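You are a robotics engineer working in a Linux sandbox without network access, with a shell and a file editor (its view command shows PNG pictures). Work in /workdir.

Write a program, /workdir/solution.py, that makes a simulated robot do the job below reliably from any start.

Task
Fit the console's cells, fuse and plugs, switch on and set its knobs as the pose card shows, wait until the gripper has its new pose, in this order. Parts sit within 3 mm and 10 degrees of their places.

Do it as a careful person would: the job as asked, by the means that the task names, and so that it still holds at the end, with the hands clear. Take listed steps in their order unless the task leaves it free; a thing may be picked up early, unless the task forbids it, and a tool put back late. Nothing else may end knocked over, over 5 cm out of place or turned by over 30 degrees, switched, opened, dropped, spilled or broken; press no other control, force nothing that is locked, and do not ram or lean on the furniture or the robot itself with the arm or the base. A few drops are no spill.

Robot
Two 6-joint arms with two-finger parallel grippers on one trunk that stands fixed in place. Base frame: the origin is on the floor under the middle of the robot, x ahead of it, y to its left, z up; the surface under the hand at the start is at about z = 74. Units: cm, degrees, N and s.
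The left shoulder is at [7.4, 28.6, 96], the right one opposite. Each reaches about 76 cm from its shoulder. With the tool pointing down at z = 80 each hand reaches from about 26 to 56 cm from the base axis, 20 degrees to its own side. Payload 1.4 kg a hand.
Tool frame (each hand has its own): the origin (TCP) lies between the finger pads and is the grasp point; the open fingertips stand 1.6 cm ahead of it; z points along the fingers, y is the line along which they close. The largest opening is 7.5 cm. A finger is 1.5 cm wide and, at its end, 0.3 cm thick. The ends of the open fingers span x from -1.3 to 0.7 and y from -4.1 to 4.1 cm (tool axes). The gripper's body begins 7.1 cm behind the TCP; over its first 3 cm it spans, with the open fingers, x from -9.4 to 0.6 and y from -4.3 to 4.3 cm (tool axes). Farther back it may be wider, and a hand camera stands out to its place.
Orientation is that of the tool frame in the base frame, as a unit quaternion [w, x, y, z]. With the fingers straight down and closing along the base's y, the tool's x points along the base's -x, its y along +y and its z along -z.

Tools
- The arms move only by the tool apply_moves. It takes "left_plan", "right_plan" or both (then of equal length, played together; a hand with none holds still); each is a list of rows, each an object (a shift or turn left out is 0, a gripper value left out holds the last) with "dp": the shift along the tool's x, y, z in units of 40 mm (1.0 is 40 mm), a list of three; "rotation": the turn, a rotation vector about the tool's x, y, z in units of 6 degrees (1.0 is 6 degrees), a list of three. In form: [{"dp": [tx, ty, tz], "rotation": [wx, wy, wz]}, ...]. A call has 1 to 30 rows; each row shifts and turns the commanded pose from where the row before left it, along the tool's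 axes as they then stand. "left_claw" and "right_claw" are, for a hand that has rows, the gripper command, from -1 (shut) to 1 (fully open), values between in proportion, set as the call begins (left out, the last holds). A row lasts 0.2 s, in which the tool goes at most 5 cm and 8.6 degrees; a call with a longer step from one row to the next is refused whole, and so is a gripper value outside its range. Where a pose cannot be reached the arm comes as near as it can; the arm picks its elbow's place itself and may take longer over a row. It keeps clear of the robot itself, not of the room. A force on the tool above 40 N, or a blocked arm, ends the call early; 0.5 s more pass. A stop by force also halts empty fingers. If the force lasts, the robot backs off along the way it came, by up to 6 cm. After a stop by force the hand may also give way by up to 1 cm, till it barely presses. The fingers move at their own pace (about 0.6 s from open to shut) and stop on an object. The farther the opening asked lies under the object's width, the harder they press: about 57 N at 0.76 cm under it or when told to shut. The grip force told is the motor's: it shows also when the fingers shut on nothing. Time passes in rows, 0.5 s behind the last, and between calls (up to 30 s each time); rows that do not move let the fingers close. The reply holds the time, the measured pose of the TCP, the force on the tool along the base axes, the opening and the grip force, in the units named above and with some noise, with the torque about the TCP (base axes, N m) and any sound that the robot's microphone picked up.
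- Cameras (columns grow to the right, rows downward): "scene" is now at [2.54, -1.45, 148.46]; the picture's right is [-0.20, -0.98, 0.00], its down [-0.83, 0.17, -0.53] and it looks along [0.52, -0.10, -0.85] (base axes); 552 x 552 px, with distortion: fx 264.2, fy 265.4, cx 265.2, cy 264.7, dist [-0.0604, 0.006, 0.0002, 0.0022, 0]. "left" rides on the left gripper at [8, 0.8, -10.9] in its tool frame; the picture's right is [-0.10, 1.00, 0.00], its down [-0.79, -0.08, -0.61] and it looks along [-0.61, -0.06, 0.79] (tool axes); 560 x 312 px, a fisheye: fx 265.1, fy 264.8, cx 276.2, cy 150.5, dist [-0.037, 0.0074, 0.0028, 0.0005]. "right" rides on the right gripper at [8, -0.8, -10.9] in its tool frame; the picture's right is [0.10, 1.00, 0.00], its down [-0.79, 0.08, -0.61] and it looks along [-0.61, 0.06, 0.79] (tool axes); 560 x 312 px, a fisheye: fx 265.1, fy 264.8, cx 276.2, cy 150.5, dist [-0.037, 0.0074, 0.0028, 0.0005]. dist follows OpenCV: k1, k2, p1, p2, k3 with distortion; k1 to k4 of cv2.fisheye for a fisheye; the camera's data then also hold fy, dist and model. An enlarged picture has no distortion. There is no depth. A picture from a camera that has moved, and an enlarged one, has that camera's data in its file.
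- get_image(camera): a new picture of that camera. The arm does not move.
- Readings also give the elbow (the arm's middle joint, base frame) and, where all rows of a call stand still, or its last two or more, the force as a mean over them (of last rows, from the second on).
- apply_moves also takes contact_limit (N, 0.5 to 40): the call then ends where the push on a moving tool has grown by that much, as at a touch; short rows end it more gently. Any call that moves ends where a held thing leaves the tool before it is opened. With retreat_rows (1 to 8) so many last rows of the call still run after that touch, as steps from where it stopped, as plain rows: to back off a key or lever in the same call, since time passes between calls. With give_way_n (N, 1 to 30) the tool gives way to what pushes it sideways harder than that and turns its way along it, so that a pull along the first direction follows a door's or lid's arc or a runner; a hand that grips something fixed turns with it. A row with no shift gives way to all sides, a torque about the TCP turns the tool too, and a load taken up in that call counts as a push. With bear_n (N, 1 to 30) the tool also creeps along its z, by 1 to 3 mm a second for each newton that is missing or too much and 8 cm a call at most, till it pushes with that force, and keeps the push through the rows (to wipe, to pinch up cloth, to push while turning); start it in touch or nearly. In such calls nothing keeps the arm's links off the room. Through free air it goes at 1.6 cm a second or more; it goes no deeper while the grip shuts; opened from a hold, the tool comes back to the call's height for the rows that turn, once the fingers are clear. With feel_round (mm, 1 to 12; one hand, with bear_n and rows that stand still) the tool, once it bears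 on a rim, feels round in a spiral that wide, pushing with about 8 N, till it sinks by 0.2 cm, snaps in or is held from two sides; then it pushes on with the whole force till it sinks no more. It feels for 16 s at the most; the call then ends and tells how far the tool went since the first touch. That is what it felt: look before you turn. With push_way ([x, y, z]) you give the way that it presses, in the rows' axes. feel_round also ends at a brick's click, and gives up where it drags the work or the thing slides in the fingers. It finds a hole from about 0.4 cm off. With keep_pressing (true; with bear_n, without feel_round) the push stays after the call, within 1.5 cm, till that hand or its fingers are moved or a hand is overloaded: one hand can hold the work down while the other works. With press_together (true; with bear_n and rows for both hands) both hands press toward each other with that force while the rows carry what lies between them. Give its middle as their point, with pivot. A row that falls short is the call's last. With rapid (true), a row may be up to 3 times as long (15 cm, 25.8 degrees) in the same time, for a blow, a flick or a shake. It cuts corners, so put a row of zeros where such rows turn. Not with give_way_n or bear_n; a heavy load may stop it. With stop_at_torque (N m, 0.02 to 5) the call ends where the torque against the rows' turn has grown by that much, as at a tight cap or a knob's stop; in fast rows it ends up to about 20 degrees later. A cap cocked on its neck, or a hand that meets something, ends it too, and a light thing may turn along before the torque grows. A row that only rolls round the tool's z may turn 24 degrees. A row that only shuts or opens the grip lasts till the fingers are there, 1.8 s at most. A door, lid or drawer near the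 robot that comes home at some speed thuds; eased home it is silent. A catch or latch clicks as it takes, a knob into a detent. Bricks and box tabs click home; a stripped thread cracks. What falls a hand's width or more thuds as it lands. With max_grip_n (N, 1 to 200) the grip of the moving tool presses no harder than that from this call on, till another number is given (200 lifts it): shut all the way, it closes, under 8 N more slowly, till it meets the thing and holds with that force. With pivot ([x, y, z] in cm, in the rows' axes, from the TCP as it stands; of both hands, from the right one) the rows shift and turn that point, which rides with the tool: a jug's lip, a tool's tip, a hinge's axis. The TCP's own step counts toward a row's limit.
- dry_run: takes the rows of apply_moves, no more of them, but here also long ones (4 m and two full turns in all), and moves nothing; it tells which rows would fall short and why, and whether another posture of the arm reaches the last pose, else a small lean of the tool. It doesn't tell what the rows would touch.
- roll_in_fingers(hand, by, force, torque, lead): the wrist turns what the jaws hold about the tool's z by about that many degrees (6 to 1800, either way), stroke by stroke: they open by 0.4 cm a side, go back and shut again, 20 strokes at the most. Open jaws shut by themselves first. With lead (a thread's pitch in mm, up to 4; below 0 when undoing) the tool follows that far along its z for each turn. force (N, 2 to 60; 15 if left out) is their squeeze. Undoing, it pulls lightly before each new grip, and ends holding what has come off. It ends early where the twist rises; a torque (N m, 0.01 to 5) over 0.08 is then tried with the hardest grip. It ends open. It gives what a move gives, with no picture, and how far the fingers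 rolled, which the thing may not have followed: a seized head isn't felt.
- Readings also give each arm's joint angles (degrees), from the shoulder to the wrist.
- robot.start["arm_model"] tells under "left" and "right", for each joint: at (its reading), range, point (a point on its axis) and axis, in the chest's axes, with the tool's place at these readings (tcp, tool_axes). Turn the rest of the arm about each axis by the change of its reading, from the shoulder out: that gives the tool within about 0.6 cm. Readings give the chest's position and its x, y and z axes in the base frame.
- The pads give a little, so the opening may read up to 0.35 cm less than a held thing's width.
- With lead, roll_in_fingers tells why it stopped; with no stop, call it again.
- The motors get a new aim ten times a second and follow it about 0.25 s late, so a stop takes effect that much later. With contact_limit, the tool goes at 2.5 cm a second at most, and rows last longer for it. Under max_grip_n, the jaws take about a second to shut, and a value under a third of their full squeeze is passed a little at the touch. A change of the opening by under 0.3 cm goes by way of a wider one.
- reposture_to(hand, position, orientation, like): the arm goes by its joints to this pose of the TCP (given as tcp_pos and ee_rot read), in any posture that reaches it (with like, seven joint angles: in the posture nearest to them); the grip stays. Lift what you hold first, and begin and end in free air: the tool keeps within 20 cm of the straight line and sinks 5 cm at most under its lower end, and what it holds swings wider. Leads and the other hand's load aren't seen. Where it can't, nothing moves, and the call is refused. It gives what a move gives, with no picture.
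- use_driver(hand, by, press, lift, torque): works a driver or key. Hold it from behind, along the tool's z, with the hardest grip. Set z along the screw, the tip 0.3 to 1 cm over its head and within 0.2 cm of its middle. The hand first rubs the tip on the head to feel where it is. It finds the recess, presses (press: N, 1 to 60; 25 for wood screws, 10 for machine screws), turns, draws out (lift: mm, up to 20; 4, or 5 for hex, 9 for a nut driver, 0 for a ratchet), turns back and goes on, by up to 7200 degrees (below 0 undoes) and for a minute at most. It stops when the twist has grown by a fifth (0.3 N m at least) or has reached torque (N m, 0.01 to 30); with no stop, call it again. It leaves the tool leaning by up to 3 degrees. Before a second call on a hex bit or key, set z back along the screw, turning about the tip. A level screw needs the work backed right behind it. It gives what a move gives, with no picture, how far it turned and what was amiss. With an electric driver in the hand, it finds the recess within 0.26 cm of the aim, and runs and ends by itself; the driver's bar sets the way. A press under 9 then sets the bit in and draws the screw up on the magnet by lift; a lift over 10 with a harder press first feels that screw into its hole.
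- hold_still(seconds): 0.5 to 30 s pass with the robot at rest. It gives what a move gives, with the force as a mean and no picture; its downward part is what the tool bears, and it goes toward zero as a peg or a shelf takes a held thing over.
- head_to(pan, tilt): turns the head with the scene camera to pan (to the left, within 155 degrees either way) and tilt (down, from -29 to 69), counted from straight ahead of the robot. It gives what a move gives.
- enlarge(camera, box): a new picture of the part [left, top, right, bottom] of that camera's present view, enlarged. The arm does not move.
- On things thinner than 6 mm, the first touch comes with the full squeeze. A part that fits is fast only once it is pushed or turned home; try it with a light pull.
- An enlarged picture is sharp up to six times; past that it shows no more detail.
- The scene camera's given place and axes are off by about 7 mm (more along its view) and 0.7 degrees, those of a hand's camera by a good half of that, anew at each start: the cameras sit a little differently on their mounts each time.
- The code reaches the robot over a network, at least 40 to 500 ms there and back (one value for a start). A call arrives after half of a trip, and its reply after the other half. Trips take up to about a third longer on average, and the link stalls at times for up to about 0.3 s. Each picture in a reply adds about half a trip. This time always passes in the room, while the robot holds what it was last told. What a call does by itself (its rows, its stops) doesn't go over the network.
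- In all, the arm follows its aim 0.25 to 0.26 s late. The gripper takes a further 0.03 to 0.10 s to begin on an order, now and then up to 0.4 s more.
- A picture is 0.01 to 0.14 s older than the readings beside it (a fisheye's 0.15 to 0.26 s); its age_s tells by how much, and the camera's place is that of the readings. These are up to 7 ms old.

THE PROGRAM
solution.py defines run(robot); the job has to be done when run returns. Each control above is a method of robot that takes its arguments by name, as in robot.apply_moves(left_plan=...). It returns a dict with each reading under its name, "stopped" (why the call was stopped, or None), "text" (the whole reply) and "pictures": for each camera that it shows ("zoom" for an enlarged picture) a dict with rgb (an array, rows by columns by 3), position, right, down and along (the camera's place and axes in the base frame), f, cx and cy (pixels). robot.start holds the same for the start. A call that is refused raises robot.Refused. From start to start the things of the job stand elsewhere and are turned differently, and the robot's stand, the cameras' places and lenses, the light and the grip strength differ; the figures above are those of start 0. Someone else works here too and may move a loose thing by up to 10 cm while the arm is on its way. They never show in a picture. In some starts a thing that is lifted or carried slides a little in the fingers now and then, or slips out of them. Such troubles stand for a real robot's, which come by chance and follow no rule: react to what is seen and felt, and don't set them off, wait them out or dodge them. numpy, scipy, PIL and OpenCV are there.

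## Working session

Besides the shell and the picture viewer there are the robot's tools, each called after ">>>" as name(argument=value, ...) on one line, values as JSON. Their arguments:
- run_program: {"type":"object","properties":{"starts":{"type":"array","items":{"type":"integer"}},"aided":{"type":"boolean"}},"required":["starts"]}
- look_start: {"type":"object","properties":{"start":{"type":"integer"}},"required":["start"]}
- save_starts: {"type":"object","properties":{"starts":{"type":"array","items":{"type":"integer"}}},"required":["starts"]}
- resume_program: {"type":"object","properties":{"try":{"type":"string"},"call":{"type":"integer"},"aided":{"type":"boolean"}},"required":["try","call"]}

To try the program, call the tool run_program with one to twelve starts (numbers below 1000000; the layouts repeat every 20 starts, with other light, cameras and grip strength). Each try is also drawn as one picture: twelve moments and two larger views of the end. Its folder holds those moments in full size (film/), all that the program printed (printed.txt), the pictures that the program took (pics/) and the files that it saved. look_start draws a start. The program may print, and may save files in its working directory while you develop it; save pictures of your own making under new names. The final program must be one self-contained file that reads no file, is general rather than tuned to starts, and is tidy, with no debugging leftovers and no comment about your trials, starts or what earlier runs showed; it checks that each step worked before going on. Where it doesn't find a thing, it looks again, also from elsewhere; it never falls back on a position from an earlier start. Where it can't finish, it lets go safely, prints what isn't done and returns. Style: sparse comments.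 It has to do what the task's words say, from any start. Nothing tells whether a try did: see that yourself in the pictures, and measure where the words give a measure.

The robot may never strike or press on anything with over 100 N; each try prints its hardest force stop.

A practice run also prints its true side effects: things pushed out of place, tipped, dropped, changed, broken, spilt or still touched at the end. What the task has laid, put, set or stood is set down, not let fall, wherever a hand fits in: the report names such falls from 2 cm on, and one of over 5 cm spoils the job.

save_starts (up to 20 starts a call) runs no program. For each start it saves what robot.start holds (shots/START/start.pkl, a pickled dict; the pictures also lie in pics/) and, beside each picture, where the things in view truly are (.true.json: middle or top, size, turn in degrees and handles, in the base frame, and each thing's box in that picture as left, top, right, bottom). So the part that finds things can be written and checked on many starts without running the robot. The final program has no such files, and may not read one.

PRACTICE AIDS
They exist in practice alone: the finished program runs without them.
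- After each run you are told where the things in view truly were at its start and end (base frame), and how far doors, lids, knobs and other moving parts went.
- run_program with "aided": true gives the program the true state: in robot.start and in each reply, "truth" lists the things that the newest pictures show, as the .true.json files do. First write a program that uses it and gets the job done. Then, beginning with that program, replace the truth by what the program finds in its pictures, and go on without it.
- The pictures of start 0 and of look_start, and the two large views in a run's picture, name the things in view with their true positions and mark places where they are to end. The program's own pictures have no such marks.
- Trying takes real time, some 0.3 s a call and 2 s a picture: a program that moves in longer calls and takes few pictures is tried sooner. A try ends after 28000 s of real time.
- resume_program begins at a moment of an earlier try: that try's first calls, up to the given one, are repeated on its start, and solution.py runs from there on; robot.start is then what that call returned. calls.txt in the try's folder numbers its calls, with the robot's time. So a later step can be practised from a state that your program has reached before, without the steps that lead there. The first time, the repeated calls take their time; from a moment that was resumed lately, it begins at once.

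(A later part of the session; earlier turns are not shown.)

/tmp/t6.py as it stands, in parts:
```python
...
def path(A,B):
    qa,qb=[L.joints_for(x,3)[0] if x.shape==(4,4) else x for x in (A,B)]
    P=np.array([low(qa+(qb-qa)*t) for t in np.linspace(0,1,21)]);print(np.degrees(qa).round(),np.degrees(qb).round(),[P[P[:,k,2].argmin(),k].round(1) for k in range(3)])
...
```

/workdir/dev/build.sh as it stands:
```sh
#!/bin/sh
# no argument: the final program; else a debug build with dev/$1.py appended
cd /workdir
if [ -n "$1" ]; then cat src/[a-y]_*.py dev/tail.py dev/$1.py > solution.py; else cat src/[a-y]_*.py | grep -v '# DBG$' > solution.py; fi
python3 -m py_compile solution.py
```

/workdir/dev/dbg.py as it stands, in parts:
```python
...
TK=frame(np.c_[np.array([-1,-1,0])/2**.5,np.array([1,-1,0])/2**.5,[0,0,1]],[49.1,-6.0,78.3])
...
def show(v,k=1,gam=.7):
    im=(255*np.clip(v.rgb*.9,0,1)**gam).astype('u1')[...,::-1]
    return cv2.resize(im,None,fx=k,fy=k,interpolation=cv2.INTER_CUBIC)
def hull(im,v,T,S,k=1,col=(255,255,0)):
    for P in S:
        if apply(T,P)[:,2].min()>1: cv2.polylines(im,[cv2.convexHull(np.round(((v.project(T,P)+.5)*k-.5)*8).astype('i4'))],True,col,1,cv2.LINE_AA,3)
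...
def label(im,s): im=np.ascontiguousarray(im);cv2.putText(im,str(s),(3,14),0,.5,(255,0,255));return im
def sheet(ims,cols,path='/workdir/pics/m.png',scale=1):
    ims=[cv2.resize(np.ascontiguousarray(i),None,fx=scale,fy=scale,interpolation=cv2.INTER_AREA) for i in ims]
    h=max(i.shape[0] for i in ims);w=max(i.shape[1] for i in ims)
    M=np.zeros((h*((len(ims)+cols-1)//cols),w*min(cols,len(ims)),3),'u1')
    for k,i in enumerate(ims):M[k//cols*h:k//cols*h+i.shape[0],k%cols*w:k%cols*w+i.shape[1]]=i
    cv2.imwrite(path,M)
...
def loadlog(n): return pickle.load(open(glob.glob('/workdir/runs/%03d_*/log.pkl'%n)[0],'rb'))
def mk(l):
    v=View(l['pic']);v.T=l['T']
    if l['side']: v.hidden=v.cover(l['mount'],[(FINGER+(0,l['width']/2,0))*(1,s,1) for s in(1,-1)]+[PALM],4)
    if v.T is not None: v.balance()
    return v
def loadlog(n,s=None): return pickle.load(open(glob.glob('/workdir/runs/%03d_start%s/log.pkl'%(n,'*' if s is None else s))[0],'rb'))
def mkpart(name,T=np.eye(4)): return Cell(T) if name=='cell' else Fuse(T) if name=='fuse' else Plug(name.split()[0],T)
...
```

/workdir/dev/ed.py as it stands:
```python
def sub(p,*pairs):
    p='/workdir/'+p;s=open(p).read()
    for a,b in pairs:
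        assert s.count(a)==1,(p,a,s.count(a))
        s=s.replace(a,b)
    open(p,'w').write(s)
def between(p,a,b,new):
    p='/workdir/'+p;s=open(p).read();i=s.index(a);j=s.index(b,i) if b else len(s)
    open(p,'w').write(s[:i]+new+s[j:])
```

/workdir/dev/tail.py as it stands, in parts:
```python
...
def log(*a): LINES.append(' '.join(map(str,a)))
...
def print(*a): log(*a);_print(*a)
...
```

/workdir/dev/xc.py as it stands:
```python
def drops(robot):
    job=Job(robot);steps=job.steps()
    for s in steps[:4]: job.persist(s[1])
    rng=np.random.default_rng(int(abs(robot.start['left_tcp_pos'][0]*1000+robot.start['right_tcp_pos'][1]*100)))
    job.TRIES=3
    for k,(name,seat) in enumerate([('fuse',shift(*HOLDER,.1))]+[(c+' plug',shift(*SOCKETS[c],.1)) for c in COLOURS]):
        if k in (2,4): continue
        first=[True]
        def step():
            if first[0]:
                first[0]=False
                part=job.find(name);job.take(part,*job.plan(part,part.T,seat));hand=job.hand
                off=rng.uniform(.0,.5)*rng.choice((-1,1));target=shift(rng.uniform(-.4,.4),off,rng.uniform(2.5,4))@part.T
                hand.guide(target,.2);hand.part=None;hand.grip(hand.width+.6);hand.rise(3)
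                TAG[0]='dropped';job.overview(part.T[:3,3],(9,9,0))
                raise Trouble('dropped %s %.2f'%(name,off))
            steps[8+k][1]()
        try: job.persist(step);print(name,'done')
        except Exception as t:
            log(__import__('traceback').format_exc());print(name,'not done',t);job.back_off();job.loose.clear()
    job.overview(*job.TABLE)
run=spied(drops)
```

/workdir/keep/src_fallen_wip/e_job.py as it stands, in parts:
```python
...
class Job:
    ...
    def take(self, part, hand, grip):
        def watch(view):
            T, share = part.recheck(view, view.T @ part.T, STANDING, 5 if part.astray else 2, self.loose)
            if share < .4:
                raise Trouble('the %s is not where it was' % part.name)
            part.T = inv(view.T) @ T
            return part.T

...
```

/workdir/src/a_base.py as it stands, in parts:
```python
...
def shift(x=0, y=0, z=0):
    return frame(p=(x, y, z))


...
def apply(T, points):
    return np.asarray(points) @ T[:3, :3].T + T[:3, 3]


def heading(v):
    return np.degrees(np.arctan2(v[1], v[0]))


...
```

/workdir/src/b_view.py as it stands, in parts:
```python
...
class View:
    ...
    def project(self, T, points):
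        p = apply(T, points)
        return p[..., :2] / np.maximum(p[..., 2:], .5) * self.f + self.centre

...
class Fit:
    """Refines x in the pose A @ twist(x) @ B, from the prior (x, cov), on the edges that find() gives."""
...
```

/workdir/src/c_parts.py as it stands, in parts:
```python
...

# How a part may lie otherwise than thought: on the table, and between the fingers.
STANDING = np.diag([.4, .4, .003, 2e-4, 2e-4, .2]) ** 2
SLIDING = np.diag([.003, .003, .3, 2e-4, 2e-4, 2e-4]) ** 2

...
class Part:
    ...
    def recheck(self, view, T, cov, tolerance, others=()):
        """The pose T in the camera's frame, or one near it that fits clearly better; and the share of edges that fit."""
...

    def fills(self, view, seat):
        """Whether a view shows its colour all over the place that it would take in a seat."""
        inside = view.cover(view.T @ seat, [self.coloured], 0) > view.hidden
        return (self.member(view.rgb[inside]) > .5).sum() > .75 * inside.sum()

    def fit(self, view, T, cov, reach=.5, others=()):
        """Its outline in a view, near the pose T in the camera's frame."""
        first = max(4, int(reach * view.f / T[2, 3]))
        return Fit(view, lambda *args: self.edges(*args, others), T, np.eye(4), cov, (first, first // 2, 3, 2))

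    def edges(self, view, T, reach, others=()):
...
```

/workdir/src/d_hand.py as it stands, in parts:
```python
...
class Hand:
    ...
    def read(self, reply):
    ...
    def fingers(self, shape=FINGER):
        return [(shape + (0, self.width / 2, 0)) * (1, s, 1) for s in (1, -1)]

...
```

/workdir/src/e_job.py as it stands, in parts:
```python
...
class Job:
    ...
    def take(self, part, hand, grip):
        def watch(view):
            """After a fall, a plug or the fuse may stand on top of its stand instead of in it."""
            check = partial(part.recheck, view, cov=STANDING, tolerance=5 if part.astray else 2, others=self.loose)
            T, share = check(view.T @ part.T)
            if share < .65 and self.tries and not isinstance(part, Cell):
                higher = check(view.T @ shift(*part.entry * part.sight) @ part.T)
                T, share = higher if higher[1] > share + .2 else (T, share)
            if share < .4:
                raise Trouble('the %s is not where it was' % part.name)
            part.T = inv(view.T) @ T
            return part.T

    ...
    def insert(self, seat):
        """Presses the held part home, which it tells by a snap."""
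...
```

>>> run_program(starts=[1,2,3,4,5,6])

```text
start 1: the program ran to its end; ended at 232 s after 170 calls; force stops 0; side effects: none; picture: runs/028_start1/film.png
truly, at the start (base frame, cm): console cell middle [39.3, -26.6, 76.0], turned -135.0 degrees; console cell middle [36.1, -23.4, 76.0], turned 45.0 degrees; console cell middle [32.9, -20.2, 76.0], turned -135.0 degrees; console cell middle [29.8, -17.0, 76.0], turned -135.0 degrees; red servo plug middle [53.1, -17.3, 76.4], turned -135.0 degrees; yellow servo plug middle [47.2, -23.3, 76.4], turned -135.0 degrees; green servo plug middle [56.1, -14.4, 76.4], turned -135.0 degrees; blue servo plug middle [50.1, -20.3, 76.4], turned -135.0 degrees; trainer arm middle [77.9, 5.5, 77.9], turned 45.0 degrees; claw dial middle [41.9, -8.4, 79.4], turned to 54.0 degrees (shut 0.0, open 270.0); console switch middle [38.0, -12.1, 78.7], turned to -12.0 degrees (shut -12.0, open 12.0); roll dial middle [46.2, -4.2, 79.4], turned to 135.0 degrees (shut 0.0, open 270.0); lift dial middle [50.4, 0.1, 79.4], turned to 0.0 degrees (shut 0.0, open 270.0); blue wiping cloth middle [34.4, -46.8, 75.4], its own corners [[35.5, -63.6, 74.1], [49.1, -50.3, 74.1], [32.1, -31.7, 74.1], [20.5, -42.4, 74.1]], 45% lying open; servo console middle [49.1, -6.0, 77.3], turned -135.0 degrees; pan dial middle [54.7, 4.3, 79.4], turned to 54.0 degrees (shut 0.0, open 270.0)
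truly, at the end (base frame, cm): console cell middle [39.3, -26.6, 76.0], turned -135.0 degrees; console cell middle [36.1, -23.4, 76.0], turned 45.0 degrees; console cell middle [32.9, -20.2, 76.0], turned -135.0 degrees; console cell middle [29.8, -17.0, 76.0], turned -135.0 degrees; console fuse middle [65.7, 17.3, 75.1], turned -154.0 degrees; red servo plug middle [53.1, -17.1, 77.1], turned -138.0 degrees; yellow servo plug middle [47.2, -23.3, 76.4], turned -135.0 degrees; green servo plug middle [56.0, -14.2, 77.2], turned -137.0 degrees; blue servo plug middle [50.1, -20.3, 76.4], turned -135.0 degrees; trainer arm middle [77.9, 5.5, 77.9], turned 45.0 degrees; blue wiping cloth middle [34.4, -46.8, 75.4], its own corners [[35.5, -63.6, 74.1], [49.1, -50.3, 74.1], [32.1, -31.7, 74.1], [20.5, -42.4, 74.1]], 45% lying open; console switch middle [38.0, -12.1, 78.7], turned to -12.0 degrees (shut -12.0, open 12.0); claw dial middle [41.9, -8.4, 79.4], turned to 54.0 degrees (shut 0.0, open 270.0); pan dial middle [54.7, 4.3, 79.4], turned to 54.0 degrees (shut 0.0, open 270.0); lift dial middle [50.4, 0.1, 79.4], turned to 0.0 degrees (shut 0.0, open 270.0); roll dial middle [46.2, -4.2, 79.4], turned to 135.0 degrees (shut 0.0, open 270.0)
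truly, parts that move: claw dial turns from 0 (shut) to 270 (open) degrees: 54 at the start, 54 to 54 on the way, 54 at the end; console switch turns from -12 (shut) to 12 (open) degrees: -12 at the start, -12 to -12 on the way, -12 at the end; roll dial turns from 0 (shut) to 270 (open) degrees: 135 at the start, 135 to 135 on the way, 135 at the end; lift dial turns from 0 (shut) to 270 (open) degrees: 0 at the start, 0 to 0 on the way, 0 at the end; pan dial turns from 0 (shut) to 270 (open) degrees: 54 at the start, 54 to 54 on the way, 54 at the end; trainer turntable turns from -68 (shut) to 68 (open) degrees: 40.5 at the start, 40.5 to 40.5 on the way, 40.5 at the end; trainer boom turns from -20 (shut) to 70 (open) degrees: -20 at the start, -20 to -20 on the way, -20 at the end; trainer thumb turns from 0 (shut) to 36 (open) degrees: 7 at the start, 7 to 7 on the way, 7 at the end
Trying again: dropped fuse -0.17
Trying again: the fuse is not where it was
fuse not done the fuse is not where it was
Trying again: dropped red plug -0.38
Trying again: the red plug is not where it was
red plug not done the red plug is not where it was
Trying again: dropped green plug -0.49
Trying again: the green plug is not where it was
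green plug not done the green plug is not where it was

start 2: the program ran to its end; ended at 323 s after 217 calls; force stops 0; side effects: none; picture: runs/028_start2/film.png
truly, at the start (base frame, cm): console cell middle [39.3, -26.6, 76.0], turned -135.0 degrees; console cell middle [36.1, -23.4, 76.0], turned 45.0 degrees; console cell middle [32.9, -20.2, 76.0], turned -135.0 degrees; console cell middle [29.8, -17.0, 76.0], turned -135.0 degrees; console fuse middle [60.1, 10.6, 75.9], turned -135.0 degrees; red servo plug middle [53.1, -17.3, 76.4], turned -135.0 degrees; yellow servo plug middle [47.2, -23.3, 76.4], turned -135.0 degrees; green servo plug middle [56.1, -14.4, 76.4], turned -135.0 degrees; blue servo plug middle [50.1, -20.3, 76.4], turned -135.0 degrees; trainer arm middle [77.9, 5.5, 77.9], turned 45.0 degrees; console switch middle [38.0, -12.1, 78.7], turned to -12.0 degrees (shut -12.0, open 12.0); claw dial middle [41.9, -8.4, 79.4], turned to 54.0 degrees (shut 0.0, open 270.0); roll dial middle [46.2, -4.2, 79.4], turned to 135.0 degrees (shut 0.0, open 270.0); lift dial middle [50.4, 0.1, 79.4], turned to 0.0 degrees (shut 0.0, open 270.0); blue wiping cloth middle [34.4, -46.8, 75.4], its own corners [[35.5, -63.6, 74.1], [49.1, -50.3, 74.1], [32.1, -31.7, 74.1], [20.5, -42.4, 74.1]], 45% lying open; servo console middle [49.1, -6.0, 77.3], turned -135.0 degrees
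truly, at the end (base frame, cm): console cell middle [39.3, -26.6, 76.0], turned -135.0 degrees; console cell middle [36.1, -23.4, 76.0], turned 45.0 degrees; console cell middle [32.9, -20.2, 76.0], turned -135.0 degrees; console cell middle [29.8, -17.0, 76.0], turned -135.0 degrees; console fuse middle [58.0, 1.9, 79.3], turned -135.0 degrees; red servo plug middle [61.0, -0.7, 79.8], turned -135.0 degrees; yellow servo plug middle [47.2, -23.3, 76.4], turned -135.0 degrees; green servo plug middle [56.0, -14.5, 77.1], turned -135.0 degrees; blue servo plug middle [50.1, -20.3, 76.4], turned -135.0 degrees; trainer arm middle [77.9, 5.5, 77.9], turned 45.0 degrees; blue wiping cloth middle [34.4, -46.8, 75.4], its own corners [[35.5, -63.6, 74.1], [49.1, -50.3, 74.1], [32.1, -31.7, 74.1], [20.5, -42.4, 74.1]], 45% lying open; console switch middle [38.0, -12.1, 78.7], turned to -12.0 degrees (shut -12.0, open 12.0); claw dial middle [41.9, -8.4, 79.4], turned to 54.0 degrees (shut 0.0, open 270.0); pan dial middle [54.7, 4.3, 79.4], turned to 54.0 degrees (shut 0.0, open 270.0); lift dial middle [50.4, 0.1, 79.4], turned to 0.0 degrees (shut 0.0, open 270.0); roll dial middle [46.2, -4.2, 79.4], turned to 135.0 degrees (shut 0.0, open 270.0)
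truly, parts that move: console switch turns from -12 (shut) to 12 (open) degrees: -12 at the start, -12 to -12 on the way, -12 at the end; claw dial turns from 0 (shut) to 270 (open) degrees: 54 at the start, 54 to 54 on the way, 54 at the end; roll dial turns from 0 (shut) to 270 (open) degrees: 135 at the start, 135 to 135 on the way, 135 at the end; lift dial turns from 0 (shut) to 270 (open) degrees: 0 at the start, 0 to 0 on the way, 0 at the end; pan dial turns from 0 (shut) to 270 (open) degrees: 54 at the start, 54 to 54 on the way, 54 at the end; trainer turntable turns from -68 (shut) to 68 (open) degrees: 40.5 at the start, 40.5 to 40.5 on the way, 40.5 at the end
Trying again: dropped fuse 0.13
fuse done
Trying again: dropped red plug -0.26
red plug done
Trying again: dropped green plug 0.06
Trying again: the green plug is not where it was
green plug not done the green plug is not where it was

start 3: the program ran to its end; ended at 464 s after 379 calls; force stops 0; side effects: none; picture: runs/028_start3/film.png
truly, at the start (base frame, cm): console cell middle [39.3, -26.6, 76.0], turned -135.0 degrees; console cell middle [36.1, -23.4, 76.0], turned 45.0 degrees; console cell middle [32.9, -20.2, 76.0], turned -135.0 degrees; console cell middle [29.8, -17.0, 76.0], turned -135.0 degrees; console fuse middle [60.1, 10.6, 75.9], turned -135.0 degrees; red servo plug middle [53.1, -17.3, 76.4], turned -135.0 degrees; yellow servo plug middle [47.2, -23.3, 76.4], turned -135.0 degrees; green servo plug middle [56.1, -14.4, 76.4], turned -135.0 degrees; blue servo plug middle [50.1, -20.3, 76.4], turned -135.0 degrees; trainer arm middle [77.9, 5.5, 77.9], turned 45.0 degrees; console switch middle [38.0, -12.1, 78.7], turned to -12.0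 degrees (shut -12.0, open 12.0); claw dial middle [41.9, -8.4, 79.4], turned to 54.0 degrees (shut 0.0, open 270.0); roll dial middle [46.2, -4.2, 79.4], turned to 135.0 degrees (shut 0.0, open 270.0); lift dial middle [50.4, 0.1, 79.4], turned to 0.0 degrees (shut 0.0, open 270.0); blue wiping cloth middle [34.4, -46.8, 75.4], its own corners [[35.5, -63.6, 74.1], [49.1, -50.3, 74.1], [32.1, -31.7, 74.1], [20.5, -42.4, 74.1]], 45% lying open; servo console middle [49.1, -6.0, 77.3], turned -135.0 degrees
truly, at the end (base frame, cm): console cell middle [39.3, -26.6, 76.0], turned -135.0 degrees; console cell middle [36.1, -23.4, 76.0], turned 45.0 degrees; console cell middle [32.9, -20.2, 76.0], turned -135.0 degrees; console cell middle [29.8, -17.0, 76.0], turned -135.0 degrees; console fuse middle [59.5, 11.1, 75.6], turned -135.0 degrees; red servo plug middle [61.0, -0.7, 79.8], turned -135.0 degrees; yellow servo plug middle [47.2, -23.3, 76.4], turned -135.0 degrees; green servo plug middle [54.7, -13.1, 76.8], turned -123.0 degrees; blue servo plug middle [50.1, -20.3, 76.4], turned -135.0 degrees; trainer arm middle [77.9, 5.5, 77.9], turned 45.0 degrees; blue wiping cloth middle [34.4, -46.8, 75.4], its own corners [[35.5, -63.6, 74.1], [49.1, -50.3, 74.1], [32.1, -31.7, 74.1], [20.5, -42.4, 74.1]], 45% lying open; console switch middle [38.0, -12.1, 78.7], turned to -12.0 degrees (shut -12.0, open 12.0); claw dial middle [41.9, -8.4, 79.4], turned to 54.0 degrees (shut 0.0, open 270.0); pan dial middle [54.7, 4.3, 79.4], turned to 54.0 degrees (shut 0.0, open 270.0); lift dial middle [50.4, 0.1, 79.4], turned to 0.0 degrees (shut 0.0, open 270.0); roll dial middle [46.2, -4.2, 79.4], turned to 135.0 degrees (shut 0.0, open 270.0)
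truly, parts that move: console switch turns from -12 (shut) to 12 (open) degrees: -12 at the start, -12 to -12 on the way, -12 at the end; claw dial turns from 0 (shut) to 270 (open) degrees: 54 at the start, 54 to 54 on the way, 54 at the end; roll dial turns from 0 (shut) to 270 (open) degrees: 135 at the start, 135 to 135 on the way, 135 at the end; lift dial turns from 0 (shut) to 270 (open) degrees: 0 at the start, 0 to 0 on the way, 0 at the end; pan dial turns from 0 (shut) to 270 (open) degrees: 54 at the start, 54 to 54 on the way, 54 at the end; trainer turntable turns from -68 (shut) to 68 (open) degrees: 40.5 at the start, 40.5 to 40.5 on the way, 40.5 at the end
Trying again: dropped fuse 0.21
Trying again: the fuse is not where it was
fuse not done the fuse is not where it was
Trying again: dropped red plug 0.23
red plug done
Trying again: dropped green plug -0.48
Trying again: the green plug does not go to its place
green plug not done no green plug is in sight

start 4: the program ran to its end; ended at 245 s after 196 calls; force stops 0; side effects: none; picture: runs/028_start4/film.png
truly, at the start (base frame, cm): console cell middle [39.3, -26.6, 76.0], turned -135.0 degrees; console cell middle [36.1, -23.4, 76.0], turned 45.0 degrees; console cell middle [32.9, -20.2, 76.0], turned -135.0 degrees; console cell middle [29.8, -17.0, 76.0], turned -135.0 degrees; console fuse middle [60.1, 10.6, 75.9], turned -135.0 degrees; red servo plug middle [53.1, -17.3, 76.4], turned -135.0 degrees; yellow servo plug middle [47.2, -23.3, 76.4], turned -135.0 degrees; green servo plug middle [56.1, -14.4, 76.4], turned -135.0 degrees; blue servo plug middle [50.1, -20.3, 76.4], turned -135.0 degrees; trainer arm middle [77.9, 5.5, 77.9], turned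 45.0 degrees; console switch middle [38.0, -12.1, 78.7], turned to -12.0 degrees (shut -12.0, open 12.0); claw dial middle [41.9, -8.4, 79.4], turned to 54.0 degrees (shut 0.0, open 270.0); roll dial middle [46.2, -4.2, 79.4], turned to 135.0 degrees (shut 0.0, open 270.0); lift dial middle [50.4, 0.1, 79.4], turned to 0.0 degrees (shut 0.0, open 270.0); blue wiping cloth middle [34.4, -46.8, 75.4], its own corners [[35.5, -63.6, 74.1], [49.1, -50.3, 74.1], [32.1, -31.7, 74.1], [20.5, -42.4, 74.1]], 45% lying open; servo console middle [49.1, -6.0, 77.3], turned -135.0 degrees
truly, at the end (base frame, cm): console cell middle [39.3, -26.6, 76.0], turned -135.0 degrees; console cell middle [36.1, -23.4, 76.0], turned 45.0 degrees; console cell middle [32.9, -20.2, 76.0], turned -135.0 degrees; console cell middle [29.8, -17.0, 76.0], turned -135.0 degrees; console fuse middle [57.8, 8.2, 75.8], turned 47.0 degrees; red servo plug middle [61.0, -0.7, 79.8], turned -135.0 degrees; yellow servo plug middle [47.2, -23.3, 76.4], turned -135.0 degrees; green servo plug middle [56.0, -14.5, 77.1], turned -132.0 degrees; blue servo plug middle [50.1, -20.3, 76.4], turned -135.0 degrees; trainer arm middle [77.9, 5.5, 77.9], turned 45.0 degrees; blue wiping cloth middle [34.4, -46.8, 75.4], its own corners [[35.5, -63.6, 74.1], [49.1, -50.3, 74.1], [32.1, -31.7, 74.1], [20.5, -42.4, 74.1]], 45% lying open; console switch middle [38.0, -12.1, 78.7], turned to -12.0 degrees (shut -12.0, open 12.0); claw dial middle [41.9, -8.4, 79.4], turned to 54.0 degrees (shut 0.0, open 270.0); pan dial middle [54.7, 4.3, 79.4], turned to 54.0 degrees (shut 0.0, open 270.0); lift dial middle [50.4, 0.1, 79.4], turned to 0.0 degrees (shut 0.0, open 270.0); roll dial middle [46.2, -4.2, 79.4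], turned to 135.0 degrees (shut 0.0, open 270.0)
truly, parts that move: console switch turns from -12 (shut) to 12 (open) degrees: -12 at the start, -12 to -12 on the way, -12 at the end; claw dial turns from 0 (shut) to 270 (open) degrees: 54 at the start, 54 to 54 on the way, 54 at the end; roll dial turns from 0 (shut) to 270 (open) degrees: 135 at the start, 135 to 135 on the way, 135 at the end; lift dial turns from 0 (shut) to 270 (open) degrees: 0 at the start, 0 to 0 on the way, 0 at the end; pan dial turns from 0 (shut) to 270 (open) degrees: 54 at the start, 54 to 54 on the way, 54 at the end; trainer turntable turns from -68 (shut) to 68 (open) degrees: 40.5 at the start, 40.5 to 40.5 on the way, 40.5 at the end
Trying again: dropped fuse -0.27
Trying again: no fuse is in sight
fuse not done the fuse is out of reach
Trying again: dropped red plug 0.29
red plug done
Trying again: dropped green plug -0.21
Trying again: the green plug is not where it was
green plug not done the green plug is not where it was

start 5: the program ran to its end; ended at 208 s after 162 calls; force stops 0; side effects: none; picture: runs/028_start5/film.png
truly, at the start (base frame, cm): console cell middle [39.3, -26.6, 76.0], turned -135.0 degrees; console cell middle [36.1, -23.4, 76.0], turned 45.0 degrees; console cell middle [32.9, -20.2, 76.0], turned -135.0 degrees; console cell middle [29.8, -17.0, 76.0], turned -135.0 degrees; console fuse middle [60.1, 10.6, 75.9], turned -135.0 degrees; red servo plug middle [53.1, -17.3, 76.4], turned -135.0 degrees; yellow servo plug middle [47.2, -23.3, 76.4], turned -135.0 degrees; green servo plug middle [56.1, -14.4, 76.4], turned -135.0 degrees; blue servo plug middle [50.1, -20.3, 76.4], turned -135.0 degrees; trainer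 arm middle [77.9, 5.5, 77.9], turned 45.0 degrees; claw dial middle [41.9, -8.4, 79.4], turned to 54.0 degrees (shut 0.0, open 270.0); console switch middle [38.0, -12.1, 78.7], turned to -12.0 degrees (shut -12.0, open 12.0); roll dial middle [46.2, -4.2, 79.4], turned to 135.0 degrees (shut 0.0, open 270.0); lift dial middle [50.4, 0.1, 79.4], turned to 0.0 degrees (shut 0.0, open 270.0); servo console middle [49.1, -6.0, 77.3], turned -135.0 degrees; pan dial middle [54.7, 4.3, 79.4], turned to 54.0 degrees (shut 0.0, open 270.0)
truly, at the end (base frame, cm): console cell middle [39.3, -26.6, 76.0], turned -135.0 degrees; console cell middle [36.1, -23.4, 76.0], turned 45.0 degrees; console cell middle [32.9, -20.2, 76.0], turned -135.0 degrees; console cell middle [29.8, -17.0, 76.0], turned -135.0 degrees; console fuse middle [58.0, 1.9, 79.3], turned -134.0 degrees; red servo plug middle [53.1, -17.1, 77.2], turned -137.0 degrees; yellow servo plug middle [47.2, -23.3, 76.4], turned -135.0 degrees; green servo plug middle [56.2, -14.8, 77.0], turned -139.0 degrees; blue servo plug middle [50.1, -20.3, 76.4], turned -135.0 degrees; trainer arm middle [77.9, 5.5, 77.9], turned 45.0 degrees; blue wiping cloth middle [34.4, -46.8, 75.4], its own corners [[35.5, -63.6, 74.1], [49.1, -50.3, 74.1], [32.1, -31.7, 74.1], [20.5, -42.4, 74.1]], 45% lying open; console switch middle [38.0, -12.1, 78.7], turned to -12.0 degrees (shut -12.0, open 12.0); claw dial middle [41.9, -8.4, 79.4], turned to 54.0 degrees (shut 0.0, open 270.0); pan dial middle [54.7, 4.3, 79.4], turned to 54.0 degrees (shut 0.0, open 270.0); lift dial middle [50.4, 0.1, 79.4], turned to 0.0 degrees (shut 0.0, open 270.0); roll dial middle [46.2, -4.2, 79.4], turned to 135.0 degrees (shut 0.0, open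 270.0)
truly, parts that move: claw dial turns from 0 (shut) to 270 (open) degrees: 54 at the start, 54 to 54 on the way, 54 at the end; console switch turns from -12 (shut) to 12 (open) degrees: -12 at the start, -12 to -12 on the way, -12 at the end; roll dial turns from 0 (shut) to 270 (open) degrees: 135 at the start, 135 to 135 on the way, 135 at the end; lift dial turns from 0 (shut) to 270 (open) degrees: 0 at the start, 0 to 0 on the way, 0 at the end; pan dial turns from 0 (shut) to 270 (open) degrees: 54 at the start, 54 to 54 on the way, 54 at the end; trainer turntable turns from -68 (shut) to 68 (open) degrees: 40.5 at the start, 40.5 to 40.5 on the way, 40.5 at the end
Trying again: dropped fuse -0.15
fuse done
Trying again: dropped red plug -0.40
Trying again: the red plug is not where it was
red plug not done the red plug is not where it was
Trying again: dropped green plug -0.13
Trying again: the green plug is out of reach
green plug not done the green plug is out of reach

start 6: the program ran to its end; ended at 330 s after 269 calls; force stops 0; side effects: none; picture: runs/028_start6/film.png
truly, at the start (base frame, cm): console cell middle [39.3, -26.6, 76.0], turned -135.0 degrees; console cell middle [36.1, -23.4, 76.0], turned 45.0 degrees; console cell middle [32.9, -20.2, 76.0], turned -135.0 degrees; console cell middle [29.8, -17.0, 76.0], turned -135.0 degrees; console fuse middle [60.1, 10.6, 75.9], turned -135.0 degrees; red servo plug middle [53.1, -17.3, 76.4], turned -135.0 degrees; yellow servo plug middle [47.2, -23.3, 76.4], turned -135.0 degrees; green servo plug middle [56.1, -14.4, 76.4], turned -135.0 degrees; blue servo plug middle [50.1, -20.3, 76.4], turned -135.0 degrees; trainer arm middle [77.9, 5.5,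 77.9], turned 45.0 degrees; console switch middle [38.0, -12.1, 78.7], turned to -12.0 degrees (shut -12.0, open 12.0); claw dial middle [41.9, -8.4, 79.4], turned to 54.0 degrees (shut 0.0, open 270.0); roll dial middle [46.2, -4.2, 79.4], turned to 135.0 degrees (shut 0.0, open 270.0); lift dial middle [50.4, 0.1, 79.4], turned to 0.0 degrees (shut 0.0, open 270.0); servo console middle [49.1, -6.0, 77.3], turned -135.0 degrees; pan dial middle [54.7, 4.3, 79.4], turned to 54.0 degrees (shut 0.0, open 270.0)
truly, at the end (base frame, cm): console cell middle [39.3, -26.6, 76.0], turned -135.0 degrees; console cell middle [36.1, -23.4, 76.0], turned 45.0 degrees; console cell middle [32.9, -20.2, 76.0], turned -135.0 degrees; console cell middle [29.8, -17.0, 76.0], turned -135.0 degrees; console fuse middle [57.8, 8.5, 75.8], turned 42.0 degrees; red servo plug middle [53.1, -17.3, 77.1], turned -136.0 degrees; yellow servo plug middle [47.2, -23.3, 76.4], turned -135.0 degrees; green servo plug middle [56.2, -5.5, 79.8], turned -134.0 degrees; blue servo plug middle [50.1, -20.3, 76.4], turned -135.0 degrees; trainer arm middle [77.9, 5.5, 77.9], turned 45.0 degrees; blue wiping cloth middle [34.4, -46.8, 75.4], its own corners [[35.5, -63.6, 74.1], [49.1, -50.3, 74.1], [32.1, -31.7, 74.1], [20.5, -42.4, 74.1]], 45% lying open; console switch middle [38.0, -12.1, 78.7], turned to -12.0 degrees (shut -12.0, open 12.0); claw dial middle [41.9, -8.4, 79.4], turned to 54.0 degrees (shut 0.0, open 270.0); pan dial middle [54.7, 4.3, 79.4], turned to 54.0 degrees (shut 0.0, open 270.0); lift dial middle [50.4, 0.1, 79.4], turned to 0.0 degrees (shut 0.0, open 270.0); roll dial middle [46.2, -4.2, 79.4], turned to 135.0 degrees (shut 0.0, open 270.0)
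truly, parts that move: console switch turns from -12 (shut) to 12 (open) degrees: -12 at the start, -12 to -12 on the way, -12 at the end; claw dial turns from 0 (shut) to 270 (open) degrees: 54 at the start, 54 to 54 on the way, 54 at the end; roll dial turns from 0 (shut) to 270 (open) degrees: 135 at the start, 135 to 135 on the way, 135 at the end; lift dial turns from 0 (shut) to 270 (open) degrees: 0 at the start, 0 to 0 on the way, 0 at the end; pan dial turns from 0 (shut) to 270 (open) degrees: 54 at the start, 54 to 54 on the way, 54 at the end
Trying again: dropped fuse 0.17
Trying again: no fuse is in sight
fuse not done no fuse is in sight
Trying again: dropped red plug -0.18
Trying again: the red plug is not where it was
red plug not done the red plug is not where it was
Trying again: dropped green plug 0.36
green plug done
```

```bash
cd /workdir && cat > /tmp/t2.py <<'E'
import sys;sys.path.insert(0,'/workdir/dev')
from dbg import *
ims=[]
for s in range(1,7):
    L=loadlog(28,s)
    for i,l in enumerate(L):
        if l['tag']=='dropped' and not l['side'] and (i==0 or L[i-1]['side']):
            v=mk(l);im=show(v,1);ims.append(label(im,'%d %d'%(s,i)))
print(len(ims))
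sheet(ims,6,scale=.45)
E
python3 /tmp/t2.py; grep -h -v ">> call\|nudge\|^  File\|^    [a-z~^]*.*[~^]\{3\}\|^cell\|odd" runs/028_start1/log.txt | grep -A14 "dropped red" | head -60
```

```text
21
Trying again: dropped red plug -0.38
blue plug [ 9.41 10.83 -3.3 ] -0.6 1.0
green plug [ 1.01 10.83 -3.3 ] 0.3 0.97
red plug [ 4.82 11.25 -3.3 ] 0.1 0.92
yellow plug [13.61 10.82 -3.3 ] 1.4 0.87
fuse [-27.37  -5.6   -3.35] 12.5 0.56
== take red plug right lean 42
    recheck red plug 0 94 45 106 [ -1.27  -0.63   0.    -0.    -0.   -14.77]
    recheck red plug 25 94 34 99 [ 0.13  0.1  -0.   -0.   -0.   -3.29]
Trying again: the red plug is not where it was
green plug [ 1.   10.83 -3.3 ] 0.4 1.0
blue plug [ 9.41 10.82 -3.3 ] -0.5 1.0
red plug [ 4.81 11.24 -3.3 ] -0.0 0.89
yellow plug [13.6  10.81 -3.3 ] 1.6 0.87
fuse [-27.41  -5.59  -3.35] 11.4 0.56
```

View /workdir/pics/m.png

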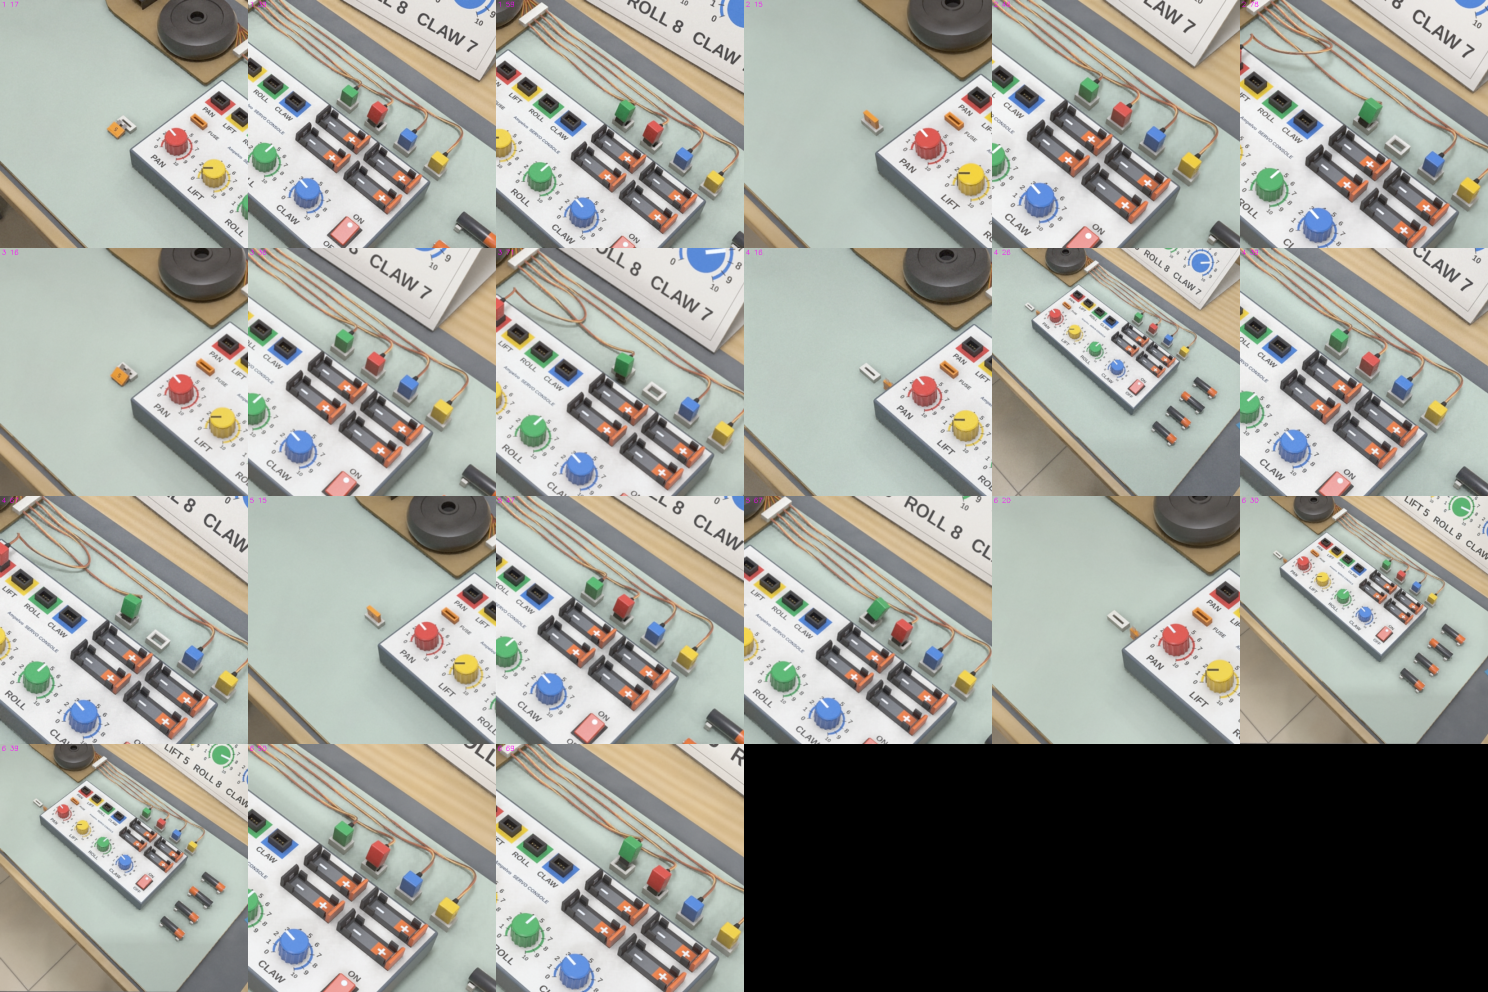

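```bash
cd /workdir; for d in runs/0{20,21,25}_*; do python3 - "$d" <<'E'
import sys,re
d=sys.argv[1]
try: L=open(d+'/log.txt').read().split('\n')
except: sys.exit()
cur='';out=[]
for i,l in enumerate(L):
    if l.startswith('== take'): cur=l[8:];held=False;ph=0
    if l.startswith('held off'): held=True;ph=0
    m=re.match(r'\s+recheck (.*?) (\d+) (\d+) (\d+) (\d+) \[(.*)\]',l)
    if m and cur and held:
        ph+=1
        old,tr,new,rt=map(int,m.groups()[1:5])
        if new>1.2*old+5 and new>.55*rt: out.append((cur,ph,m.group(6).split()[2]))
    if 'slipped' in l: out.append(('SLIP',cur,ph))
if out: print(d,out)
E
done
```

```text
runs/020_start24 [('fuse left lean 33', 1, '0.15')]
runs/020_start25 [('red plug right lean 42', 2, '0.14')]
runs/020_start30 [('cell right lean 6', 1, '0.28')]
runs/021_start38 [('fuse left lean 33', 2, '0.17')]
runs/021_start40 [('cell right lean 6', 1, '-0.27')]
runs/021_start42 [('fuse left lean 33', 2, '0.17')]
runs/025_start45 [('fuse left lean 33', 1, '0.66'), ('SLIP', 'fuse left lean 33', 1)]
runs/025_start49 [('fuse left lean 33', 1, '0.27')]
runs/025_start53 [('red plug right lean 42', 1, '0.13')]
```

```bash
cd /workdir && cat > /tmp/t3.py <<'E'
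import sys;sys.path.insert(0,'/workdir/dev')
from dbg import *
ims=[]
for s in range(1,7):
    L=loadlog(28,s)
    drops=[i for i,l in enumerate(L) if l['tag']=='dropped' and not l['side'] and L[i-1]['side'] and L[i-1]['tag']=='lifted']
    for name,d in zip(('fuse','red plug','green plug'),drops):
        idx=[i for i in range(d,len(L)) if L[i]['tag']=='take' and L[i]['side']]
        if not idx: continue
        i=idx[0]+1
        if i>=len(L) or not L[i]['side']: continue
        l=L[i];v=mk(l);eye=inv(L[d]['T'])[:3,3]
        fs=[T for n,T in l['loose'] if n==name]
        if not fs: continue
        T0=fs[0];p=mkpart(name,T0);others=[mkpart(n,T) for n,T in l['loose'] if n!=name]
        sight=(eye-T0[:3,3]);sight/=sight[2]
        T=shift(*sight*p.entry)@T0
        f0=p.fit(v,v.T@T0,STANDING,.8,others)
        f1=p.fit(v,v.T@T,STANDING,.8,others)
        c=shift(z=p.shape[:,2].mean())
        cov=np.diag([.1,.1,.1,.2,.2,.2])**2;sp=T[:3,:3].T@sight;cov[:3,:3]+=np.outer(sp,sp)*.2**2
        first=int(.8*v.f/(v.T@T)[2,3])
        f=Fit(v,lambda *a:p.edges(*a,others),v.T@T@c,inv(c),cov,(first,first//2,first//2,6,3,2))
        R=inv(v.T)@f.T
        print(s,name,round(f0.share,2),round(f1.share,2),round(f.share,2),f.x*(1,1,1,57,57,57),'mid',apply(TK@R,(0,0,1.4 if name!='fuse' else .95)),round(heading((TK@R)[:,0])))
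        im=show(v,1);hull(im,v,v.T@T,[p.shape],1,(255,0,255));hull(im,v,f.T,p.solids,1,(255,255,0))
        x,y=np.clip(v.project(f.T,(0,0,1.4)).astype(int),110,v.size-110)
        ims.append(label(im[y-110:y+110,x-110:x+110],'%d %s'%(s,name)))
sheet(ims,6)
E
python3 /tmp/t3.py
```

```text
1 fuse 0.01 0.02 0.0 [0. 0. 0. 0. 0. 0.] mid [58.06 11.41 76.5 ] -89
1 red plug 0.3 0.22 0.98 [ -0.04   0.05  -0.03 -14.22  -1.48  -3.  ] mid [ 53.1  -17.12  77.18] -138
1 green plug 0.2 0.43 0.57 [  0.06   0.06  -0.     2.58  16.04 -14.57] mid [ 56.11 -14.32  77.21] -175
2 fuse 0.8 0.51 0.8 [ -0.37   0.37  -0.62 -19.95   3.47   7.5 ] mid [60.05 10.61 75.9 ] -126
2 red plug 0.9 0.43 0.55 [ -0.15   0.44  -0.64  -1.39 -13.24  -5.82] mid [ 52.82 -17.44  76.57] -141
2 green plug 0.27 0.49 0.76 [  0.02   0.24  -0.08 -14.42   1.35 -15.12] mid [ 55.98 -14.61  77.13] -149
3 fuse 0.16 0.14 0.76 [ -0.16   0.39  -0.96 -15.3   47.25  24.2 ] mid [58.66 11.38 75.64] -61
3 red plug 0.81 0.51 0.79 [-0.16  0.51 -0.74 -2.07 -1.32  0.39] mid [ 52.99 -17.36  76.46] -134
3 green plug 0.36 0.52 0.94 [ -0.06   0.03  -0.09 -12.38  -3.42   0.51] mid [ 55.19 -14.    77.12] -129
4 red plug 0.84 0.52 0.92 [-0.24  0.5  -0.77 -1.11  1.64  0.86] mid [ 53.03 -17.3   76.43] -136
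4 green plug 0.46 0.54 0.78 [  0.04   0.13  -0.02 -10.27  -5.05  -7.98] mid [ 55.98 -14.56  77.19] -140
5 fuse 0.86 0.45 0.88 [-0.4   0.24 -0.58  1.    0.45  0.56] mid [60.08 10.62 75.92] -134
5 red plug 0.28 0.21 0.96 [ -0.1    0.02  -0.09 -14.88   1.42  -4.1 ] mid [ 53.07 -17.05  77.12] -138
6 red plug 0.22 0.27 0.99 [ -0.09   0.11  -0.15 -14.95   3.3   -3.91] mid [ 53.05 -17.22  77.07] -137
6 green plug 0.35 0.43 0.77 [  0.03   0.12   0.01 -10.91   3.48 -10.38] mid [ 56.56 -14.9   77.22] -144
```

View /workdir/pics/m.png

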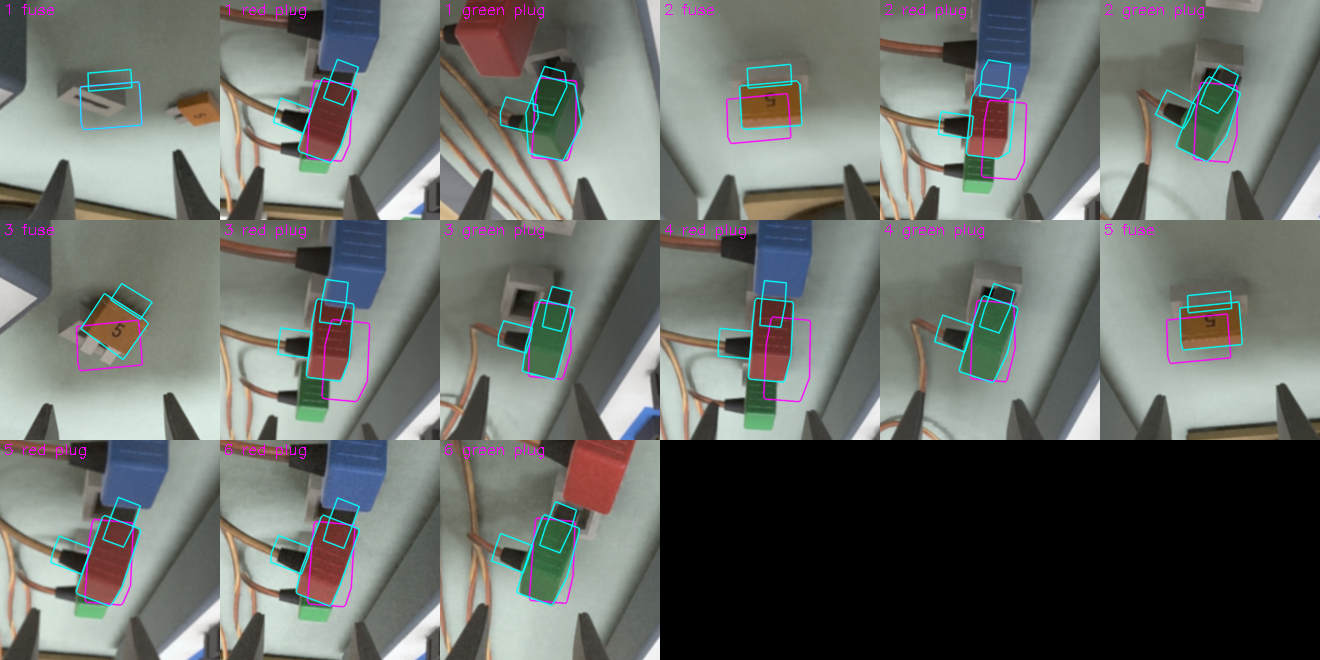

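```bash
cd /workdir && python3 - <<'E'
import sys;sys.path.insert(0,'dev')
from ed import *
sub('src/c_parts.py',
("""# How a part may lie otherwise than thought: on the table, and between the fingers.
STANDING = np.diag([.4, .4, .003, 2e-4, 2e-4, .2]) ** 2
""","""# How a part may lie otherwise than thought: on the table, after a fall, and between the fingers.
STANDING = np.diag([.4, .4, .003, 2e-4, 2e-4, .2]) ** 2
LEANING = np.diag([.15, .15, .1, .2, .03, .06]) ** 2
"""),
("""    def fills(self, view, seat):
""","""    def perched(self, view, others):
        \"\"\"The like for a part that leans on top of its stand; the pose is upright, as the jaws will set it.\"\"\"
        T = view.T @ shift(*(self.rest + self.entry - self.T[2, 3]) * self.sight) @ self.T
        middle = shift(*self.shape.mean(0))
        fit = Fit(view, lambda *args: self.edges(*args, others), T @ middle, inv(middle), LEANING, (30, 15, 15, 6, 3, 2))
        log('    perched', fit.x * (1, 1, 1, 57, 57, 57), fit.share)  # DBG
        return T @ shift(*fit.x[:3]), fit.share

    def fills(self, view, seat):
"""))
between('src/e_job.py','            """After a fall, a plug','            if share < .4:',
"""            T, share = part.recheck(view, view.T @ part.T, STANDING, 5 if part.astray else 2, self.loose)
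            if share < .65 and self.tries and not isinstance(part, Cell):
                other = part.perched(view, self.loose)
                T, share = other if other[1] > max(.55, share + .15) else (T, share)
""")
E
cat > /tmp/t4.py <<'E'
import sys;sys.path.insert(0,'/workdir/dev')
from dbg import *
for s in range(1,7):
    L=loadlog(28,s)
    drops=[i for i,l in enumerate(L) if l['tag']=='dropped' and not l['side'] and L[i-1]['side'] and L[i-1]['tag']=='lifted']
    for name,d in zip(('fuse','red plug','green plug'),drops):
        idx=[i for i in range(d,len(L)) if L[i]['tag']=='take' and L[i]['side']]
        if not idx: continue
        i=idx[0]+1
        if i>=len(L) or not L[i]['side']: continue
        l=L[i];v=mk(l);eye=inv(L[d]['T'])[:3,3]
        fs=[T for n,T in l['loose'] if n==name]
        if not fs: continue
        T0=fs[0];p=mkpart(name,T0);others=[mkpart(n,T) for n,T in l['loose'] if n!=name]
        p.sight=(eye-T0[:3,3]);p.sight/=p.sight[2]
        T,sh=p.perched(v,others);R=inv(v.T)@T
        print(s,name,round(sh,2),apply(TK@R,(0,0,1.4 if name!='fuse' else .95)),round(heading((TK@R)[:,0])),round(heading(T0[:,0])))
E
python3 /tmp/t4.py | paste - - 
```

```text
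    perched [-0.01  0.31  0.25 23.6  -0.63  1.46] 0.010869565217391304	1 fuse 0.01 [58.37 11.43 76.75] -89 46
    perched [ -0.04   0.05  -0.03 -14.34  -0.53  -2.86] 0.9444444444444444	1 red plug 0.94 [ 53.17 -17.18  77.17] -135 0
    perched [-0.08  0.04 -0.09  3.11  0.78 -9.39] 0.5431034482758621	1 green plug 0.54 [ 56.12 -14.27  77.11] -160 -25
    perched [-0.4   0.08 -0.49  4.41 -0.45 -3.13] 0.803921568627451	2 fuse 0.8 [59.92 10.76 76.01] -133 2
    perched [ 0.24  0.57 -0.6   0.2  -0.91  0.24] 0.9130434782608695	2 red plug 0.91 [ 52.71 -17.75  76.6 ] -135 0
    perched [  0.05   0.24  -0.06 -14.66  -0.43 -14.14] 0.7610619469026548	2 green plug 0.76 [ 56.02 -14.72  77.14] -134 1
    perched [-0.31 -0.52 -0.29 -4.79  1.6  -3.9 ] 0.11428571428571428	3 fuse 0.11 [57.87 11.26 76.21] -84 51
    perched [ 0.4   0.62 -0.48  0.39 -0.62 -0.39] 0.8470588235294118	3 red plug 0.85 [ 52.69 -17.85  76.72] -134 1
    perched [ -0.02   0.03  -0.06 -12.8   -0.21   0.87] 0.9629629629629629	3 green plug 0.96 [ 55.23 -14.06  77.14] -130 5
    perched [ 0.29  0.55 -0.48 -1.84 -0.32  2.71] 0.8936170212765957	4 red plug 0.89 [ 52.67 -17.71  76.72] -137 -2
    perched [  0.13   0.14   0.07 -10.22  -0.86  -7.99] 0.7913043478260869	4 green plug 0.79 [ 56.   -14.66  77.27] -132 3
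    perched [-0.41  0.1  -0.48  2.89  0.51  0.63] 0.8823529411764706	5 fuse 0.88 [59.97 10.74 76.02] -135 0
    perched [ -0.07   0.03  -0.07 -15.09   0.08  -3.86] 0.93	5 red plug 0.93 [ 53.12 -17.15  77.13] -134 1
    perched [ -0.03   0.12  -0.11 -15.31   0.54  -3.19] 0.9789473684210527	6 red plug 0.98 [ 53.08 -17.35  77.09] -132 3
    perched [  0.03   0.12   0.01 -11.21  -0.2   -9.43] 0.7833333333333333	6 green plug 0.78 [ 56.6  -14.97  77.21] -133 2
```

```bash
cd /workdir && python3 - <<'E'
import sys;sys.path.insert(0,'dev')
from ed import *
sub('src/c_parts.py',("        return T @ shift(*fit.x[:3]), fit.share\n","        return T @ shift(*fit.x[:3]), fit.share * (norm(fit.x[:3]) < .35)\n"))
sub('dev/xc.py',("        if k in (2,4): continue\n","        if k==0: continue\n"))
E
dev/build.sh xc
```

```text
(no output)
```

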